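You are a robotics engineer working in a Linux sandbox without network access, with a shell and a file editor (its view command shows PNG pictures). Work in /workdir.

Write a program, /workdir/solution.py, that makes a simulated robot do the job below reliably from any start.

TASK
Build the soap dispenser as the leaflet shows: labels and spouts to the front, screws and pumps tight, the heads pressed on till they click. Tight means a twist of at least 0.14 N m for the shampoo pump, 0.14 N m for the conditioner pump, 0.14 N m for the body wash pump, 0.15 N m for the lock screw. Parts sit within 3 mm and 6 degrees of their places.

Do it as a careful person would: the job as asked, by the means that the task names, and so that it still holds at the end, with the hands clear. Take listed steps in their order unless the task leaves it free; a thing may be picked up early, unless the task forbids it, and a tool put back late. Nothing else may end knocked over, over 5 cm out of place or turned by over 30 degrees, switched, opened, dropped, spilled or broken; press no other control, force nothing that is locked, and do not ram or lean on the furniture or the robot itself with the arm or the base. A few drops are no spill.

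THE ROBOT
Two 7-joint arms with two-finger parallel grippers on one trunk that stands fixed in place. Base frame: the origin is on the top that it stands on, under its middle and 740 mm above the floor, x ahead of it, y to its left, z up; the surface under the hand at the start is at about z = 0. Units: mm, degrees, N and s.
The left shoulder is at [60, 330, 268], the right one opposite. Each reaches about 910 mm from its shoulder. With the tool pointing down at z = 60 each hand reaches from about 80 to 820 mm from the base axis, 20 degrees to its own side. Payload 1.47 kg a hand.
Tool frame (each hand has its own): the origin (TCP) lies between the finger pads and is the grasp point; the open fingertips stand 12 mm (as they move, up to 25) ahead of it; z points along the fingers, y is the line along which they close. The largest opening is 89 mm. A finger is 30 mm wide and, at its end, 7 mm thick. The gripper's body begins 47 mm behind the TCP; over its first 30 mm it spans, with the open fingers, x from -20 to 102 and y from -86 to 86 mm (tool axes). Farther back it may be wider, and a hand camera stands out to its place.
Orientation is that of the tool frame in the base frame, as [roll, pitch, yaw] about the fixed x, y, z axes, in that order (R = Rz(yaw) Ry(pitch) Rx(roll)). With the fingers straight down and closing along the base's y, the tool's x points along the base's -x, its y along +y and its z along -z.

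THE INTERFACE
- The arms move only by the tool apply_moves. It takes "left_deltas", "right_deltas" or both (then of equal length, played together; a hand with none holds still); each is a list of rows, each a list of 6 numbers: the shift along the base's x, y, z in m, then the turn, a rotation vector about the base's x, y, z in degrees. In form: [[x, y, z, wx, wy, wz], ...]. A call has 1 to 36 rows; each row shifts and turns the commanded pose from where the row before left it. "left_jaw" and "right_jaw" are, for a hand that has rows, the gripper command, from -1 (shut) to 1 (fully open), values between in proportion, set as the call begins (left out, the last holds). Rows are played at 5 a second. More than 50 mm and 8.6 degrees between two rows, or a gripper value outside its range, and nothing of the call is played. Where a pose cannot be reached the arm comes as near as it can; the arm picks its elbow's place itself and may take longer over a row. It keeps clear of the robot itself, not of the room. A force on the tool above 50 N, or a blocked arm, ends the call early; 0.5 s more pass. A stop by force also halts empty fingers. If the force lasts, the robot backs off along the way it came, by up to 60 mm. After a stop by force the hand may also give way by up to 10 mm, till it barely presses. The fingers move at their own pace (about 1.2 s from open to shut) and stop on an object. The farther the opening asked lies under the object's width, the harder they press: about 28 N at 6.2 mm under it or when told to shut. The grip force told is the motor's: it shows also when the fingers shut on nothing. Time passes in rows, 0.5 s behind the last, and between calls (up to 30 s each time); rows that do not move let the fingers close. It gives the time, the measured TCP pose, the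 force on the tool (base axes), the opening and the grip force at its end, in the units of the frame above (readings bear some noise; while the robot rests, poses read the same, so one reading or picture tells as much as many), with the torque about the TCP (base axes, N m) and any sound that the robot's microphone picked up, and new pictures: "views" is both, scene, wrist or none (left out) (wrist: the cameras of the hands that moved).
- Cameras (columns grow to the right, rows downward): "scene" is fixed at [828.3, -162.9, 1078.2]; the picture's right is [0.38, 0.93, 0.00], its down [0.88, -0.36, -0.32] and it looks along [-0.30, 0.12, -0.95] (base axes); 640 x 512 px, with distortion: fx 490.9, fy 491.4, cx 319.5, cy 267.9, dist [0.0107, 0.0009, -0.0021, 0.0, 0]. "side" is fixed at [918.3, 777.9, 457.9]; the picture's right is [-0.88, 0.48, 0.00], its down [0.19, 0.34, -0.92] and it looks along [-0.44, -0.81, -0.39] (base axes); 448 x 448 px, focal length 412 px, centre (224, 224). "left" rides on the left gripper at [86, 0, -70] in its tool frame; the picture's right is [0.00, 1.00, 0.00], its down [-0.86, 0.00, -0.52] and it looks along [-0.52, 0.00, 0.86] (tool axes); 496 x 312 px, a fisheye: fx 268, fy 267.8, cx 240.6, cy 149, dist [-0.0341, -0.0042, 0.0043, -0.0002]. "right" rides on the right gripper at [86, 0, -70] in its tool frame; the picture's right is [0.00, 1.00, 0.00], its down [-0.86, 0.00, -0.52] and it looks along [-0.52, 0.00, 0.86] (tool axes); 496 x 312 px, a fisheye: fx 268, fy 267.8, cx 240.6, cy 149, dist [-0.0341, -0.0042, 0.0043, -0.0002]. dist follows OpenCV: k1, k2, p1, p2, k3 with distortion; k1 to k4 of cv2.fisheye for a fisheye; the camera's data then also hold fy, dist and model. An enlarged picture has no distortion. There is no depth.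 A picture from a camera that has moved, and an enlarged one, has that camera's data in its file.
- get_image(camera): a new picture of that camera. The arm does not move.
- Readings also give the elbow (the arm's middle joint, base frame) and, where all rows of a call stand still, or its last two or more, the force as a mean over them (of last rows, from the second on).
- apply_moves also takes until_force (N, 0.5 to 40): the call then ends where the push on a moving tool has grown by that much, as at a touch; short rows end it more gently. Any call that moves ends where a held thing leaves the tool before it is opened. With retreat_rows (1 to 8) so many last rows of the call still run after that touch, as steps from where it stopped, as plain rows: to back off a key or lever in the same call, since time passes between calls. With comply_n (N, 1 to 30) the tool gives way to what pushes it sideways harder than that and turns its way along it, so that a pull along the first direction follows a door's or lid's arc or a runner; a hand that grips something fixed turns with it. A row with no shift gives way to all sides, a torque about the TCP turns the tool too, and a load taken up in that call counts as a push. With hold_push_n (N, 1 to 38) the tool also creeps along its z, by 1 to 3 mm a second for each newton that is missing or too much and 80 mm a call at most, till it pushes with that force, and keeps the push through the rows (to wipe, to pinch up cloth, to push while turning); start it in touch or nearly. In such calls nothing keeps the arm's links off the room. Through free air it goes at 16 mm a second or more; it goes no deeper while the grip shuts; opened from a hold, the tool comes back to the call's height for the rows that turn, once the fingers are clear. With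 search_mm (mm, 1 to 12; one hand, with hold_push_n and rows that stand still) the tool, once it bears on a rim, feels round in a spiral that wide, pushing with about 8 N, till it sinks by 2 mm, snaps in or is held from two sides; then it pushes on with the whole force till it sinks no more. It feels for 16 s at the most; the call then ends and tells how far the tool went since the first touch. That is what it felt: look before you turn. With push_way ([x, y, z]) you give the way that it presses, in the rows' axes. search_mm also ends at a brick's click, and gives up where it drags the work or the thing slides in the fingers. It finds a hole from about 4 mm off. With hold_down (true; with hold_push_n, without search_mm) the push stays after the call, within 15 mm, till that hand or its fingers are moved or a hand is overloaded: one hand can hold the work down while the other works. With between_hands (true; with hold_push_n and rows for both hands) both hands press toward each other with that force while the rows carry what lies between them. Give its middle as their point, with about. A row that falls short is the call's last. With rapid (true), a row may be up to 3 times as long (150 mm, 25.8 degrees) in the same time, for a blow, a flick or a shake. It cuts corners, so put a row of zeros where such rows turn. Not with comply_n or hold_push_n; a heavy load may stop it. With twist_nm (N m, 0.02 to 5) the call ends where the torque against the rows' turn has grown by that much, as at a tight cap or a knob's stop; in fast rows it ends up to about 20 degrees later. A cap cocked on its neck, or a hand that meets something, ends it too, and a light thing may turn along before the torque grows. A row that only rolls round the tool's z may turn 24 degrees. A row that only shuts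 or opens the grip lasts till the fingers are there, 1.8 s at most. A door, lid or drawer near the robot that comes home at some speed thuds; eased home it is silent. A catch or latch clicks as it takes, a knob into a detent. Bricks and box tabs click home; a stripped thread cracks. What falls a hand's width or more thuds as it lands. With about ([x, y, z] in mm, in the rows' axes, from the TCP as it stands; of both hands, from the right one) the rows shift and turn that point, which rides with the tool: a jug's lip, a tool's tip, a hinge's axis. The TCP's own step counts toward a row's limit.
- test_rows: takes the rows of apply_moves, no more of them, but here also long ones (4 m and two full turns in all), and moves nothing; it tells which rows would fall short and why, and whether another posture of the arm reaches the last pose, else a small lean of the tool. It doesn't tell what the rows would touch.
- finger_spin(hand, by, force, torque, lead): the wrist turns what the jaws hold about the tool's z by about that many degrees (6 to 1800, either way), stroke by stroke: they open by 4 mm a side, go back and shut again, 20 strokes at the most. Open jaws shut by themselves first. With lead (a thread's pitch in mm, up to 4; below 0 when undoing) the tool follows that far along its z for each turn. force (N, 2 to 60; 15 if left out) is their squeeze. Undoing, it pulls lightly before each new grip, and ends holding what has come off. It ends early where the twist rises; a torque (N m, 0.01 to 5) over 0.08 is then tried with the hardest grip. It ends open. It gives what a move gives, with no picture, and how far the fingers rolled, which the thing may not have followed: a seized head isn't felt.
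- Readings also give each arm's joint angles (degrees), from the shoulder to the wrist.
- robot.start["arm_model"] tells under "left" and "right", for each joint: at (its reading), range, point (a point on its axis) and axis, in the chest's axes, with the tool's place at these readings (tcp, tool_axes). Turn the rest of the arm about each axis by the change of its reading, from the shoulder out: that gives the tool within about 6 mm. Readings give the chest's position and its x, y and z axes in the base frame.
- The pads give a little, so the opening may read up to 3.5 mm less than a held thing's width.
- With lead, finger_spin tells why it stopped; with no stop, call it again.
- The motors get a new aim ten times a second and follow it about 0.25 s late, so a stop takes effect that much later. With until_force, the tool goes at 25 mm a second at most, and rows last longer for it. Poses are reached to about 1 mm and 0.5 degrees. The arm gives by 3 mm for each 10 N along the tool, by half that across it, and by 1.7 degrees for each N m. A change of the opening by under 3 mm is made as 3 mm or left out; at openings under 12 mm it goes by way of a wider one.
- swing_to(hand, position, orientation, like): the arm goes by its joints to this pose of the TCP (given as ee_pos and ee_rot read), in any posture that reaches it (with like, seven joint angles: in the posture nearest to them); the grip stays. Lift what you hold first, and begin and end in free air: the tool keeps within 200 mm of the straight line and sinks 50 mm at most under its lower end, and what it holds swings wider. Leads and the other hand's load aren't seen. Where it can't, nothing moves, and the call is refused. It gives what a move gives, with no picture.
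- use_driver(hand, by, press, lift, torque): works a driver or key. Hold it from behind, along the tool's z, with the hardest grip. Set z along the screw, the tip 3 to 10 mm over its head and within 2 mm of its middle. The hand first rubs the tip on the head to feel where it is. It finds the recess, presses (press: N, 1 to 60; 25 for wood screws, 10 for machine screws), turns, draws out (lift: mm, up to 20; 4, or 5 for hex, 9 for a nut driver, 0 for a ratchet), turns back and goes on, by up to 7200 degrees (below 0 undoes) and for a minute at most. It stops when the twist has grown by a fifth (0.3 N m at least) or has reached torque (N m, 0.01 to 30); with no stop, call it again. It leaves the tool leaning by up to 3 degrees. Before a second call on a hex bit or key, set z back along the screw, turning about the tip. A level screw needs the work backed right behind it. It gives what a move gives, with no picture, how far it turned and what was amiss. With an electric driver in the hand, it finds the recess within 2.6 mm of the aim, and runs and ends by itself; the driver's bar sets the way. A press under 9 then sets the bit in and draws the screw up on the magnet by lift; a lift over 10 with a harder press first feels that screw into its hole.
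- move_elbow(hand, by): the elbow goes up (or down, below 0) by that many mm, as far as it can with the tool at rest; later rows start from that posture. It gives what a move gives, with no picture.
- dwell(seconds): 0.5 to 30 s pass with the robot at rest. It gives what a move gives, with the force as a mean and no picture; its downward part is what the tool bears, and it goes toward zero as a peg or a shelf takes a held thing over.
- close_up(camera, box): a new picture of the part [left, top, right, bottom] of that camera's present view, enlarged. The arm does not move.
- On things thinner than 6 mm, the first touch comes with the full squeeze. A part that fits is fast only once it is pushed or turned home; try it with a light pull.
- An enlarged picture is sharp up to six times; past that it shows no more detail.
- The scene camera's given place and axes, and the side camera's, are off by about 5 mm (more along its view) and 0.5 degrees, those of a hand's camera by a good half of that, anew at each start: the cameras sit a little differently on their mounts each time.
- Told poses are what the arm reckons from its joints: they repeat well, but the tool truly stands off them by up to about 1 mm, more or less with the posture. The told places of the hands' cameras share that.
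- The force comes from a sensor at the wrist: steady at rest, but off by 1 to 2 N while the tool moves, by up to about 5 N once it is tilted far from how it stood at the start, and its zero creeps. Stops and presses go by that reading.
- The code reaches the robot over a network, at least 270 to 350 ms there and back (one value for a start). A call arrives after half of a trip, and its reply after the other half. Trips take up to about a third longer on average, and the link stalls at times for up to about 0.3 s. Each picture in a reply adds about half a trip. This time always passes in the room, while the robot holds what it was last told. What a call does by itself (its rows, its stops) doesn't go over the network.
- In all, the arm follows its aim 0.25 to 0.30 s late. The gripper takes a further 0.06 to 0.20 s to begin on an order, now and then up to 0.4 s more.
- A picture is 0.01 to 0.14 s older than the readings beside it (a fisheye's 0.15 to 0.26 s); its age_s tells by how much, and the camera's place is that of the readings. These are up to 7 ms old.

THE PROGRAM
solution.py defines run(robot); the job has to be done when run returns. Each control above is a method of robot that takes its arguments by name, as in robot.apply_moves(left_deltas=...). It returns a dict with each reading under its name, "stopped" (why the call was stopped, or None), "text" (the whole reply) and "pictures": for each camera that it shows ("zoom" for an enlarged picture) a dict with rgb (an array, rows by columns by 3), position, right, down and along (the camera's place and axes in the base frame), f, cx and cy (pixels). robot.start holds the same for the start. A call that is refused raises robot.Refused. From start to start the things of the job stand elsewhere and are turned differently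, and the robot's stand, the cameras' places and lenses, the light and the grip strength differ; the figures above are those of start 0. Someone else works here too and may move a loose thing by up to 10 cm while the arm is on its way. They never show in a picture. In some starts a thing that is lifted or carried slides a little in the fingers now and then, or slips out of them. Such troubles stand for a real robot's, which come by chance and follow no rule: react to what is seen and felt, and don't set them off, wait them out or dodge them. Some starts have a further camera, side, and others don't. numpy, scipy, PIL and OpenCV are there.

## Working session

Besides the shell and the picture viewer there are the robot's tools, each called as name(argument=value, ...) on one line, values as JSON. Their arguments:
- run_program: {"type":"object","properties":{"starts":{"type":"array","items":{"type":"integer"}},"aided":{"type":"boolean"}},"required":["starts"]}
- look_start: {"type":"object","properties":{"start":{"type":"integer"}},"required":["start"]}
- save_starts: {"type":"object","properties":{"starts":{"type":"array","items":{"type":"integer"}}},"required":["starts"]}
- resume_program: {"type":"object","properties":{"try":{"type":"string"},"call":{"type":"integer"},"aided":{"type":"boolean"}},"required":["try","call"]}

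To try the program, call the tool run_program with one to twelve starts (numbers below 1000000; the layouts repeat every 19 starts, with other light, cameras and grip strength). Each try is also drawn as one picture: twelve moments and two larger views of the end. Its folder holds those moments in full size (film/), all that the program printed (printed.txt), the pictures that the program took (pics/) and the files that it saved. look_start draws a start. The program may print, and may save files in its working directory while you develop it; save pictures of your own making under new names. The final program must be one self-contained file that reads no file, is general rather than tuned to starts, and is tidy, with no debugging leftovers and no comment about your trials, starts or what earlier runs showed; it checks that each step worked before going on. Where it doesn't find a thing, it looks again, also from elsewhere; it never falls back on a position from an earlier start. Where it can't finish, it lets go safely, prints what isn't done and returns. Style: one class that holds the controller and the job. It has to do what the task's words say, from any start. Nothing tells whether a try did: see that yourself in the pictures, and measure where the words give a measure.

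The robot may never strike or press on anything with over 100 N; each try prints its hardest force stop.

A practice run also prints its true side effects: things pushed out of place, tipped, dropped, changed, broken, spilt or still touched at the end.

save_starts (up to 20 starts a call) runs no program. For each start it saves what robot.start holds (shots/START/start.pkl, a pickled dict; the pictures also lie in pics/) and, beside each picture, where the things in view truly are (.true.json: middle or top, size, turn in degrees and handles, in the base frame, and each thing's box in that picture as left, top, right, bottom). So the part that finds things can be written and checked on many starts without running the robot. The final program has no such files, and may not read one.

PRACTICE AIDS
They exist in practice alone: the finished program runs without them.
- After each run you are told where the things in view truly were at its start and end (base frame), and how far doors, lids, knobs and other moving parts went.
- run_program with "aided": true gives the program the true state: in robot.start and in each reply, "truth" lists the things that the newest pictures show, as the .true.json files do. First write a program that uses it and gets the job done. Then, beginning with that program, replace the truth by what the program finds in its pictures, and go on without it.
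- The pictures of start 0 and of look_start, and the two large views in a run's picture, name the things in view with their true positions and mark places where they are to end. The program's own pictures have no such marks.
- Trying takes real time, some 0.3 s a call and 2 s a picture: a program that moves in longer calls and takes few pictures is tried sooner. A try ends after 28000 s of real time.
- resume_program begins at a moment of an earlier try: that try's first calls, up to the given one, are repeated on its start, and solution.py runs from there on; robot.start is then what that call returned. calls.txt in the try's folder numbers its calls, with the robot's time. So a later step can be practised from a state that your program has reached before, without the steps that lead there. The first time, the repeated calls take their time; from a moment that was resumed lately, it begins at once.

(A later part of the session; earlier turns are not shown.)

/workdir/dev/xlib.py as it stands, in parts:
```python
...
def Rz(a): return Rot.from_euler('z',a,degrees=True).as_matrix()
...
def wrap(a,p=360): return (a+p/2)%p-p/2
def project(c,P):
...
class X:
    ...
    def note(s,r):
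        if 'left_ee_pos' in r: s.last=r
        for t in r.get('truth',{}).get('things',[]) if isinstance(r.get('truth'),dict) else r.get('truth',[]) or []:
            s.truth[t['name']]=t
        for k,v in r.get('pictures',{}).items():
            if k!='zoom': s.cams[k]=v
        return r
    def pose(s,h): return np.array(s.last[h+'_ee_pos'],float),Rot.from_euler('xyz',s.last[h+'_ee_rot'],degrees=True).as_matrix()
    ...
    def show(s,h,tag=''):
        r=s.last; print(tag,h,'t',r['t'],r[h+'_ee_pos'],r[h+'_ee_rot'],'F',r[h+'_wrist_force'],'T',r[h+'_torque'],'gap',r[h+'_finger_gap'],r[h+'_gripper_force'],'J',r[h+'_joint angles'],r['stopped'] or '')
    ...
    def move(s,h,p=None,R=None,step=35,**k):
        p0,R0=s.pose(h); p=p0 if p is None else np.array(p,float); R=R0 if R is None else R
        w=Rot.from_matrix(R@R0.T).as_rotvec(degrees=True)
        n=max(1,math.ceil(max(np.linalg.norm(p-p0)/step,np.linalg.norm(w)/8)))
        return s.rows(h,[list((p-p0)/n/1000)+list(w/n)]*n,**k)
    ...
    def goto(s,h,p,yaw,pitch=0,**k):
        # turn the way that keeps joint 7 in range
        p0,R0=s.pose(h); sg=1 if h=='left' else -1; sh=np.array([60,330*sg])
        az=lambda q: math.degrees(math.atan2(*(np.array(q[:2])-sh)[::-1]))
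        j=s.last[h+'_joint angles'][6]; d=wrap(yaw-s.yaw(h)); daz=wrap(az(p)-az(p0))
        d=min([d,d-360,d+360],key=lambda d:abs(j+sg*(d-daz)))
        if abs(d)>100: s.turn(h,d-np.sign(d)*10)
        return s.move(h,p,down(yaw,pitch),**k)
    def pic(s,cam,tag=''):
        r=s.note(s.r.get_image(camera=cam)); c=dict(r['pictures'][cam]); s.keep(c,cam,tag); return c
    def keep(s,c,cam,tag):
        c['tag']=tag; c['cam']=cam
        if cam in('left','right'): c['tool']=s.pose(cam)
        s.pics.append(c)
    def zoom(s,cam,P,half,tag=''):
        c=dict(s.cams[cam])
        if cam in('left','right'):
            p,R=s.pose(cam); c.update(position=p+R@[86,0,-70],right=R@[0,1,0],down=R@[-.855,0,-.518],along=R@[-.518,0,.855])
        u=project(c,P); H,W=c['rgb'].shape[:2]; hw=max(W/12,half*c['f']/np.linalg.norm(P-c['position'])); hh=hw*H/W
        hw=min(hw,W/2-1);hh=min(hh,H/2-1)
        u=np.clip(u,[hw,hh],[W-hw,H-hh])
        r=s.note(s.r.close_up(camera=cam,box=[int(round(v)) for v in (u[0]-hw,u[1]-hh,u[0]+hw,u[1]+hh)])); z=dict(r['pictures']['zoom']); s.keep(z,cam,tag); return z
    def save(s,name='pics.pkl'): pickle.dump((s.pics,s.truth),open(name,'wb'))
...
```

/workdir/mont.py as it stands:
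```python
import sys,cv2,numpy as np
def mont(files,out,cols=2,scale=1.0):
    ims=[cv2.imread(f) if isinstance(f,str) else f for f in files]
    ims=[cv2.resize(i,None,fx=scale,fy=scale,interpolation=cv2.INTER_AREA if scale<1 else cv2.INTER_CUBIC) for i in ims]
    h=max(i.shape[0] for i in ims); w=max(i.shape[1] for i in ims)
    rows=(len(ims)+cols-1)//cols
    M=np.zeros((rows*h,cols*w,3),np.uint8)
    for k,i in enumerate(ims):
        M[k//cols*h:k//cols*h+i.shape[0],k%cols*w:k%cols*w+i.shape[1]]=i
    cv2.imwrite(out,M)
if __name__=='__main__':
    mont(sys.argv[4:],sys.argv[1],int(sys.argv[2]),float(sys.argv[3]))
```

run_program(starts=[1], aided=true)

```text
start 1: the program ran to its end; ended at 36 s after 32 calls; force stops 0; side effects: none; picture: runs/003_start1/film.png
truly, at the start (base frame, mm): dispenser stand middle [492.0, 5.0, 58.0], turned 111.0 degrees; shampoo flask middle [398.0, -224.0, 67.0], turned 89.0 degrees; body wash flask middle [398.0, -309.0, 67.0], turned 89.0 degrees; conditioner flask middle [397.0, -394.0, 67.0], turned 89.0 degrees; drip grid middle [551.0, 257.0, 16.0], turned 88.0 degrees; bottle yoke middle [493.0, -310.0, 17.0], turned 89.0 degrees; drip pan middle [568.0, -311.0, 11.0], turned 89.0 degrees; shampoo pump middle [394.0, 303.0, 81.0], turned 88.0 degrees; body wash pump middle [392.0, 247.0, 81.0], turned 88.0 degrees; conditioner pump middle [396.0, 359.0, 81.0], turned 88.0 degrees; shampoo pump head middle [488.0, 334.0, 13.0], turned 88.0 degrees; conditioner pump head middle [483.0, 214.0, 13.0], turned 88.0 degrees; lock screw middle [608.0, 337.0, 16.0], turned 88.0 degrees; body wash pump head middle [485.0, 274.0, 13.0], turned 88.0 degrees; lock screw middle [607.0, 293.0,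 16.0], turned 88.0 degrees; pump tray middle [499.0, 299.0, 58.0], turned 88.0 degrees
truly, at the end (base frame, mm): dispenser stand middle [492.0, 5.0, 58.0], turned 111.0 degrees; shampoo flask middle [398.0, -224.0, 67.0], turned 89.0 degrees; body wash flask middle [398.0, -309.0, 67.0], turned 89.0 degrees; conditioner flask middle [397.0, -394.0, 67.0], turned 89.0 degrees; drip grid middle [551.0, 257.0, 16.0], turned 88.0 degrees; bottle yoke middle [493.0, -310.0, 17.0], turned 89.0 degrees; drip pan middle [568.0, -311.0, 11.0], turned 89.0 degrees; shampoo pump middle [394.0, 303.0, 81.0], turned 88.0 degrees; body wash pump middle [392.0, 247.0, 81.0], turned 88.0 degrees; conditioner pump middle [396.0, 359.0, 81.0], turned 88.0 degrees; shampoo pump head middle [488.0, 334.0, 13.0], turned 88.0 degrees; conditioner pump head middle [483.0, 214.0, 13.0], turned 88.0 degrees; lock screw middle [608.0, 337.0, 16.0], turned 88.0 degrees; body wash pump head middle [485.0, 274.0, 13.0], turned 88.0 degrees; lock screw middle [607.0, 293.0, 16.0], turned 88.0 degrees; hex key middle [610.0, 385.0, 60.0], turned 88.0 degrees
<class 'list'> [{'name': 'dispenser stand', 'centre': [492.0, 5.0, 58.0], 'size': [230.0, 120.0, 115.0], 'yaw': 111.0, 'tilt': 0, 'foot_top_z': [0.0, 115.0]}, {'name': 'shampoo flask', 'centre': [398.0, -224.0, 67.0], 'size': [46.0, 46.0, 126.0], 'yaw': 89.0, 'tilt': 0, 'foot_top_z': [4.0, 130.0]}, {'name': 'body 
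 right t 2.0 [380.5, -420.5, 300.2] [179.8, 0.0, -180.0] F [-0.2, -0.1, -0.5] T [0.01, -0.04, 0.01] gap 88.8 0.0 J [68.9, -64.5, -50.0, 127.4, -44.7, 101.4, -149.5] 
[492.   5. 170.]201.0 left t 5.0 [492.3, 5.8, 170.8] [-179.9, 0.0, -158.9] F [0.0, 0.2, -0.1] T [-0.03, 0.0, 0.01] gap 88.8 0.1 J [43.7, 16.4, -7.6, 105.9, 2.6, 57.7, -123.9] 
[492.   5. 200.]111.0 left t 12.9 [492.6, 4.7, 198.6] [180.0, 0.1, 110.7] F [0.0, -0.2, -0.5] T [0.02, 0.01, 0.0] gap 88.8 0.1 J [77.1, 20.4, -45.9, 102.7, 16.3, 63.7, 136.4] 
[492.   5. 170.]21.0 left t 17.6 [490.9, 4.8, 170.3] [-179.8, 0.1, 21.1] F [0.1, 0.1, -0.3] T [-0.02, 0.01, 0.01] gap 88.8 0.1 J [65.5, 19.0, -31.7, 105.5, 11.5, 58.8, 50.2] 
[492.   5. 200.]-69.0 left t 23.2 [492.2, 4.5, 200.6] [-179.9, 0.2, -69.0] F [-0.2, -0.1, -0.2] T [0.01, -0.03, 0.01] gap 88.8 0.1 J [53.1, 15.6, -17.9, 102.7, 5.1, 62.6, -35.5] 
[454.66  -9.33 160.  ]21.0 left t 28.0 [454.8, -9.4, 159.4] [179.6, -31.1, 21.3] F [-0.8, -0.1, 0.4] T [-0.02, -0.07, -0.02] gap 88.8 0.3 J [80.1, 10.4, -31.4, 123.5, -36.6, 42.4, 97.2] 
dict_keys(['position', 'right', 'down', 'along', 'f', 'cx', 'cy', 'age_s', 'rgb', 'tag', 'cam', 'tool']) {'position': array([411.5, -25.1, 241. ]), 'right': array([-0.36,  0.93, -0.  ]), 'down': array([0.8 , 0.31, 0.52]), 'along': array([ 0.48,  0.19, -0.86]), 'f': 710.6, 'cx': 455.6, 'cy': 406.6, 'age_s': 0.223, 'tag': 'stand', 'cam': 'left', 'tool': (array([492.3,   5.8, 170.8]), array([[-0.93, -0.36,  0.  ],
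       [-0.36,  0.93, -0.  ],
       [ 0.  , -0.  , -1.  ]]))} {'position': array([411.5, -25.1, 241. ]), 'right': array([-0.36,  0.93, -0.  ]), 'down': array([0.8 , 0.31, 0.52]), 'along': array([ 0.48,  0.19, -0.86]), 'f': 268.0, 'cx': 240.6, 'cy': 149.0, 'fy': 267.8, 'dist': array([-0.03, -0.  ,  0.  , -0.  ]), 'model': 'fisheye', 'age_s': 0.241, 'tag': 'stand', 'cam': 'left', 'tool': (array([492.3,   5.8, 170.8]), array([[-0.93, -0.36,  0.  ],
       [-0.36,  0.93, -0.  ],
       [ 0.  , -0.  , -1.  ]]))}
```

```bash
ls /workdir/runs/*/
```

```text
/workdir/runs/002_start9/:
calls.txt
film
film.png
pics
printed.txt
solution.py

/workdir/runs/003_start1/:
calls.txt
film
film.png
pics
pics.pkl
printed.txt
solution.py
```

```bash
cd /workdir; cat > pv.py <<'E'
import sys,pickle,cv2
from mont import mont
P,T=pickle.load(open(sys.argv[1],'rb'))
idx=eval(sys.argv[4]) if len(sys.argv)>4 else range(len(P))
ims=[]
for i in idx:
    im=P[i]['rgb'][...,::-1].copy(); cv2.putText(im,f"{i} {P[i].get('tag','')}",(3,14),0,.5,(0,255,255),1); ims.append(im)
mont(ims,'pics/a.jpg',int(sys.argv[2]),float(sys.argv[3]))
E
python3 pv.py runs/003_start1/pics.pkl 4 1 "list(range(19))+[20]"
```

```text
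(no output)
```

View /workdir/pics/a.jpg

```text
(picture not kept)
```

```bash
cd /workdir; cat > dev/e2.py <<'E'
def run(robot):
    x=X(robot)
    def views(h,name,items,poses):
        for (p,yaw,pitch) in poses:
            x.goto(h,p,yaw,pitch); x.show(h)
            x.pic(h,name)
            for P,half,tag in items: x.zoom(h,P,half,tag)
    T=lambda n:x.T(n)[0]
    Y=T('bottle yoke'); Pn=T('drip pan'); F=T('shampoo flask')
    views('right','tray',[(Y+[0,-65,0],65,'yoke'),(Y+[0,65,0],65,'yoke'),(Pn+[0,50,0],55,'pan'),(Pn+[0,-50,0],55,'pan')],[(Y+[20,0,150],0,0),(Y+[60,0,130],180,0)])
    views('right','tray',[(F+[0,0,50],45,'flask'),(F,80,'flask')],[(F+[10,0,140],0,0),(F+[110,0,70],0,-25)])
    views('right','tray',[(Y+[0,85,0],45,'yoke'),(Pn+[0,60,0],45,'pan')],[(Y+[130,90,70],0,-25)])
    x.move('right',Y+[100,0,280]); x.goto('right',[380,-420,300],0)
    G=T('drip grid'); H=T('body wash pump head'); Pu=T('shampoo pump'); 
    K=np.array([610,385,60.]); Sc=np.array([607.5,315,20])
    views('left','tray',[(G+[0,-45,-10],50,'grid'),(G+[0,45,-10],50,'grid'),(H,40,'head'),(Sc,45,'screw'),(K+[0,0,30],60,'key')],[(G+[0,50,170],180,0),(G+[20,50,170],0,0)])
    views('left','tray',[(Pu+[0,0,50],40,'pump'),(Pu,90,'pump')],[(Pu+[10,0,140],0,0),(Pu+[130,0,90],0,-30)])
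    views('left','tray',[(G,40,'grid'),(Sc,40,'screw'),(K,70,'key')],[(Sc+[70,-30,130],0,-35)])
    x.pic('side','side')
    for P,half,tag in [(K,70,'key'),(Pu,90,'pump'),(H,40,'head'),(Sc,40,'screw')]: x.zoom('side',P,half,tag)
    x.save()
E
sed -i 's/hh=hw\*H\/W/hh=hw/' dev/xlib.py
cat dev/xlib.py dev/e2.py > solution.py
cat > dev/meas.py <<'E'
import sys; sys.path.insert(0,'/workdir/dev'); sys.path.insert(0,'/workdir')
from xlib import *
from mont import mont
def rect(c,O,U,V,u0,u1,v0,v1,s=4,grid=10,gain=1):
    us=np.arange(u0,u1,1/s); vs=np.arange(v1,v0,-1/s)
    P=np.array(O,float)+us[None,:,None]*np.array(U)+vs[:,None,None]*np.array(V)
    m=project(c,P).astype(np.float32)
    im=cv2.remap(c['rgb'][...,::-1].copy(),m[...,0],m[...,1],cv2.INTER_CUBIC)
    if gain!=1: im=(255*(im/255.)**(1/gain)).astype(np.uint8)
    ov=im.copy()
    for u in range(int(np.ceil(u0/grid))*grid,int(u1),grid):
        cv2.line(ov,(int((u-u0)*s),0),(int((u-u0)*s),im.shape[0]),(0,0,255),1)
    for v in range(int(np.ceil(v0/grid))*grid,int(v1),grid):
        cv2.line(ov,(0,int((v1-v)*s)),(im.shape[1],int((v1-v)*s)),(0,0,255),1)
    im=cv2.addWeighted(im,.65,ov,.35,0)
    for u in range(int(np.ceil(u0/grid))*grid,int(u1),grid): cv2.putText(im,str(u),(int((u-u0)*s)-8,10),0,.35,(0,255,255),1)
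    for v in range(int(np.ceil(v0/grid))*grid,int(v1),grid): cv2.putText(im,str(v),(0,int((v1-v)*s)+3),0,.35,(0,255,255),1)
    return im
E
python3 -c "
import sys; sys.path.insert(0,'dev')
from meas import *
P,T=pickle.load(open('runs/003_start1/pics.pkl','rb'))
R=Rz(111)
ims=[rect(P[i],[492,5,z],R[:,0],R[:,1],u0,u0+130,-68,68,5,gain=1.5) for i,z,u0 in[(17,16,-125),(18,16,-5),(1,16,-125),(2,16,-5)]]
mont(ims,'pics/a.jpg',2,1)
"
```

```text
(no output)
```

View /workdir/pics/a.jpg

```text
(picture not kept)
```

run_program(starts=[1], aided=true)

```text
start 1: the program ran to its end; ended at 56 s after 62 calls; force stops 0; side effects: none; picture: runs/004_start1/film.png
truly, at the start (base frame, mm): dispenser stand middle [492.0, 5.0, 58.0], turned 111.0 degrees; shampoo flask middle [398.0, -224.0, 67.0], turned 89.0 degrees; body wash flask middle [398.0, -309.0, 67.0], turned 89.0 degrees; conditioner flask middle [397.0, -394.0, 67.0], turned 89.0 degrees; drip grid middle [551.0, 257.0, 16.0], turned 88.0 degrees; bottle yoke middle [493.0, -310.0, 17.0], turned 89.0 degrees; drip pan middle [568.0, -311.0, 11.0], turned 89.0 degrees; shampoo pump middle [394.0, 303.0, 81.0], turned 88.0 degrees; body wash pump middle [392.0, 247.0, 81.0], turned 88.0 degrees; conditioner pump middle [396.0, 359.0, 81.0], turned 88.0 degrees; shampoo pump head middle [488.0, 334.0, 13.0], turned 88.0 degrees; conditioner pump head middle [483.0, 214.0, 13.0], turned 88.0 degrees; lock screw middle [608.0, 337.0, 16.0], turned 88.0 degrees; body wash pump head middle [485.0, 274.0, 13.0], turned 88.0 degrees; lock screw middle [607.0, 293.0, 16.0], turned 88.0 degrees; pump tray middle [499.0, 299.0, 58.0], turned 88.0 degrees
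truly, at the end (base frame, mm): dispenser stand middle [492.0, 5.0, 58.0], turned 111.0 degrees; shampoo flask middle [398.0, -224.0, 67.0], turned 89.0 degrees; body wash flask middle [398.0, -309.0, 67.0], turned 89.0 degrees; conditioner flask middle [397.0, -394.0, 67.0], turned 89.0 degrees; drip grid middle [551.0, 257.0, 16.0], turned 88.0 degrees; bottle yoke middle [493.0, -310.0, 17.0], turned 89.0 degrees; drip pan middle [568.0, -311.0, 11.0], turned 89.0 degrees; shampoo pump middle [394.0, 303.0, 81.0], turned 88.0 degrees; body wash pump middle [392.0, 247.0, 81.0], turned 88.0 degrees; conditioner pump middle [396.0, 359.0, 81.0], turned 88.0 degrees; shampoo pump head middle [488.0, 334.0, 13.0], turned 88.0 degrees; conditioner pump head middle [483.0, 214.0, 13.0], turned 88.0 degrees; lock screw middle [608.0, 337.0, 16.0], turned 88.0 degrees; body wash pump head middle [485.0, 274.0, 13.0], turned 88.0 degrees; lock screw middle [607.0, 293.0, 16.0], turned 88.0 degrees; hex key middle [610.0, 385.0, 60.0], turned 88.0 degrees
 right t 4.8 [513.8, -311.0, 167.5] [179.8, -0.2, 0.2] F [0.3, 0.1, -0.1] T [-0.02, 0.05, -0.02] gap 88.8 0.1 J [47.7, 1.5, -45.4, 126.2, 1.0, 52.5, 1.5] 
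 right t 11.4 [553.3, -310.5, 146.8] [-179.9, -0.1, 179.8] F [-0.1, 0.0, -0.8] T [0.01, -0.01, 0.03] gap 88.8 0.0 J [-12.0, 10.3, 14.9, 118.7, -3.5, 51.5, -174.9] 
 right t 18.6 [407.4, -223.9, 208.0] [179.8, 0.1, 0.2] F [0.6, -0.1, -0.3] T [0.01, 0.09, 0.01] gap 88.8 0.1 J [8.1, -19.4, 8.3, 139.7, 2.9, 59.7, 14.3] 
 right t 21.8 [509.4, -225.1, 136.2] [-179.9, 25.1, -0.1] F [0.1, 0.2, -1.0] T [-0.01, 0.07, 0.02] gap 88.8 0.1 J [5.7, 23.8, 5.8, 99.7, 2.7, 81.2, 10.8] 
 right t 24.8 [623.0, -219.0, 87.8] [-179.9, 25.0, -0.1] F [0.2, 0.1, 0.0] T [0.01, 0.01, 0.02] gap 88.8 0.0 J [6.7, 51.7, 4.7, 61.9, 0.8, 91.1, 10.4] 
 left t 33.2 [551.0, 306.6, 186.2] [180.0, 0.0, -180.0] F [-0.2, -0.5, -0.1] T [0.07, -0.02, 0.01] gap 88.8 0.0 J [-17.0, 7.0, 20.4, 116.2, -2.9, 57.4, -175.2] 
 left t 40.0 [570.3, 307.3, 185.5] [-179.9, 0.0, -0.4] F [-0.2, 0.2, 0.2] T [-0.04, -0.03, 0.0] gap 88.8 0.0 J [-5.9, 10.2, 8.9, 111.8, -1.9, 58.1, 3.5] 
 left t 44.8 [403.5, 302.7, 221.1] [-180.0, -0.5, 0.1] F [0.0, -0.1, -0.2] T [0.01, -0.01, 0.0] gap 88.8 0.1 J [-4.7, -24.6, 8.3, 141.8, 3.9, 62.2, 1.2] 
 left t 47.8 [524.9, 303.1, 172.4] [-180.0, 30.2, 0.1] F [1.1, 0.3, 0.5] T [-0.04, 0.09, 0.02] gap 88.8 0.0 J [-4.3, 27.8, 8.7, 88.3, -1.7, 94.3, 5.0] 
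 left t 51.1 [620.6, 292.3, 157.5] [-179.8, 33.2, 0.2] F [0.6, 0.5, 0.9] T [-0.04, 0.01, 0.03] gap 88.8 0.1 J [1.3, 64.7, 6.4, 28.3, -3.2, 120.2, 5.2]
```

```bash
cd /workdir; python3 -c "
import pickle
P,T=pickle.load(open('runs/004_start1/pics.pkl','rb'))
print([(i,p['tag']) for i,p in enumerate(P)]); print(T['hex key'])
"; python3 pv.py runs/004_start1/pics.pkl 4 0.9 "[1,2,3,4,6,7,8,11,12,14,15,17,18,16,0,10]"
```

```text
[(0, 'tray'), (1, 'yoke'), (2, 'yoke'), (3, 'pan'), (4, 'pan'), (5, 'tray'), (6, 'yoke'), (7, 'yoke'), (8, 'pan'), (9, 'pan'), (10, 'tray'), (11, 'flask'), (12, 'flask'), (13, 'tray'), (14, 'flask'), (15, 'flask'), (16, 'tray'), (17, 'yoke'), (18, 'pan'), (19, 'tray'), (20, 'grid'), (21, 'grid'), (22, 'head'), (23, 'screw'), (24, 'key'), (25, 'tray'), (26, 'grid'), (27, 'grid'), (28, 'head'), (29, 'screw'), (30, 'key'), (31, 'tray'), (32, 'pump'), (33, 'pump'), (34, 'tray'), (35, 'pump'), (36, 'pump'), (37, 'tray'), (38, 'grid'), (39, 'screw'), (40, 'key'), (41, 'side'), (42, 'key'), (43, 'pump'), (44, 'head'), (45, 'screw')]
{'name': 'hex key', 'centre': [610.0, 385.0, 60.0], 'size': [56.0, 18.0, 112.0], 'yaw': 88.0, 'tilt': 0, 'foot_top_z': [4.0, 116.0]}
```

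View /workdir/pics/a.jpg

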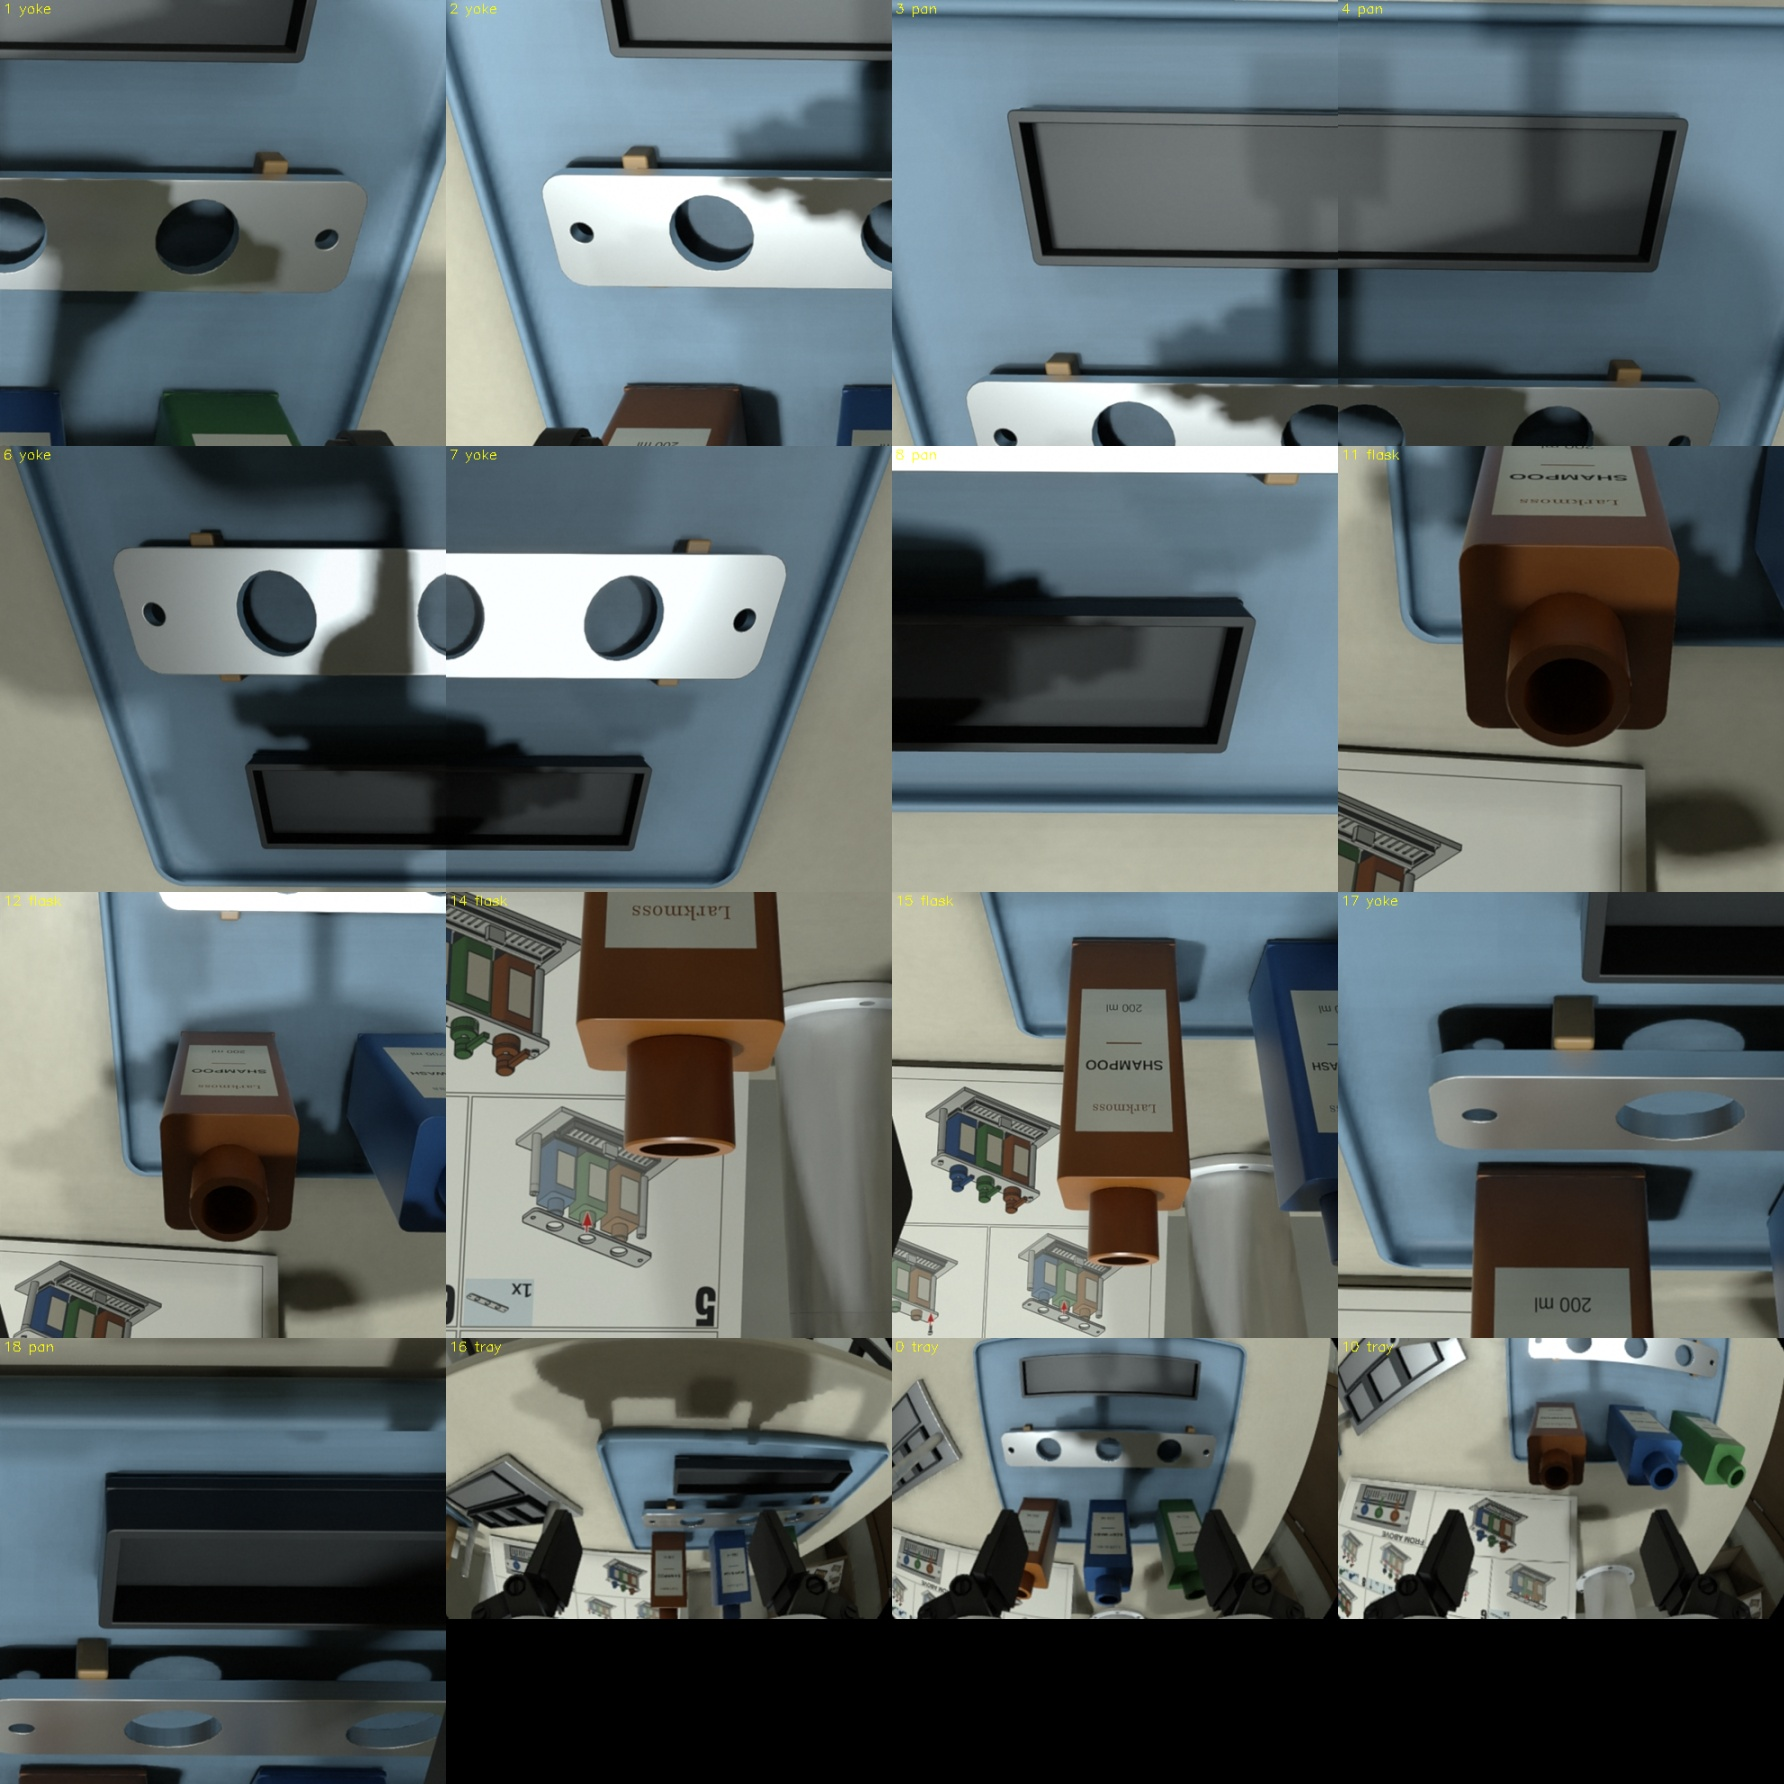

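```bash
cd /workdir; python3 pv.py runs/004_start1/pics.pkl 4 0.9 "[20,22,23,24,26,28,29,30,32,33,35,36,38,39,40,42,43,44,45,25]"
```

```text
(no output)
```

View /workdir/pics/a.jpg

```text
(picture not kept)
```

```bash
cd /workdir; cat >> dev/xlib.py <<'E'
    def tile(s,x0,x1,y0,y1,tag):
        c=s.cams['scene']; H,W=c['rgb'].shape[:2]
        u=project(c,np.array([[a,b,z] for a in(x0,x1) for b in(y0,y1) for z in(0,100)],float))
        lo=np.clip(u.min(0),0,[W,H]); hi=np.clip(u.max(0),0,[W,H])
        r=s.note(s.r.close_up(camera='scene',box=[int(lo[0]),int(lo[1]),int(hi[0]),int(hi[1])])); z=dict(r['pictures']['zoom']); s.keep(z,'scene',tag); return z
    def park(s):
        D={}
        for h,sg in(('left',1),('right',-1)):
            p0,R0=s.pose(h); j=s.last[h+'_joint angles'][6]
            d=wrap(38*sg-s.yaw(h)); d=min([d,d-360,d+360],key=lambda d:abs(j+sg*d))
            D[h+'_deltas']=[list((np.array([330,540*sg,330])-p0)/12000)+[0,0,0]]*12+[[0,0,0,0,0,d/12]]*12
        return s.note(s.r.apply_moves(**{k:[[float(a) for a in r] for r in v] for k,v in D.items()}))
E
cat > dev/e3.py <<'E'
def run(robot):
    x=X(robot); x.park(); x.show('left'); x.show('right')
    x.pic('scene','scene')
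    for y in(-340,0,340): x.tile(310,700,y-200,y+200,'tile')
    sc=[np.array(t['centre']) for t in robot.start['truth'] if t['name']=='lock screw']
    x.zoom('scene',np.mean(sc,0),60,'screws')
    x.truth['screws']=[t for t in robot.start['truth'] if t['name']=='lock screw']
    x.save()
E
cat dev/xlib.py dev/e3.py > solution.py
```

```text
(no output)
```

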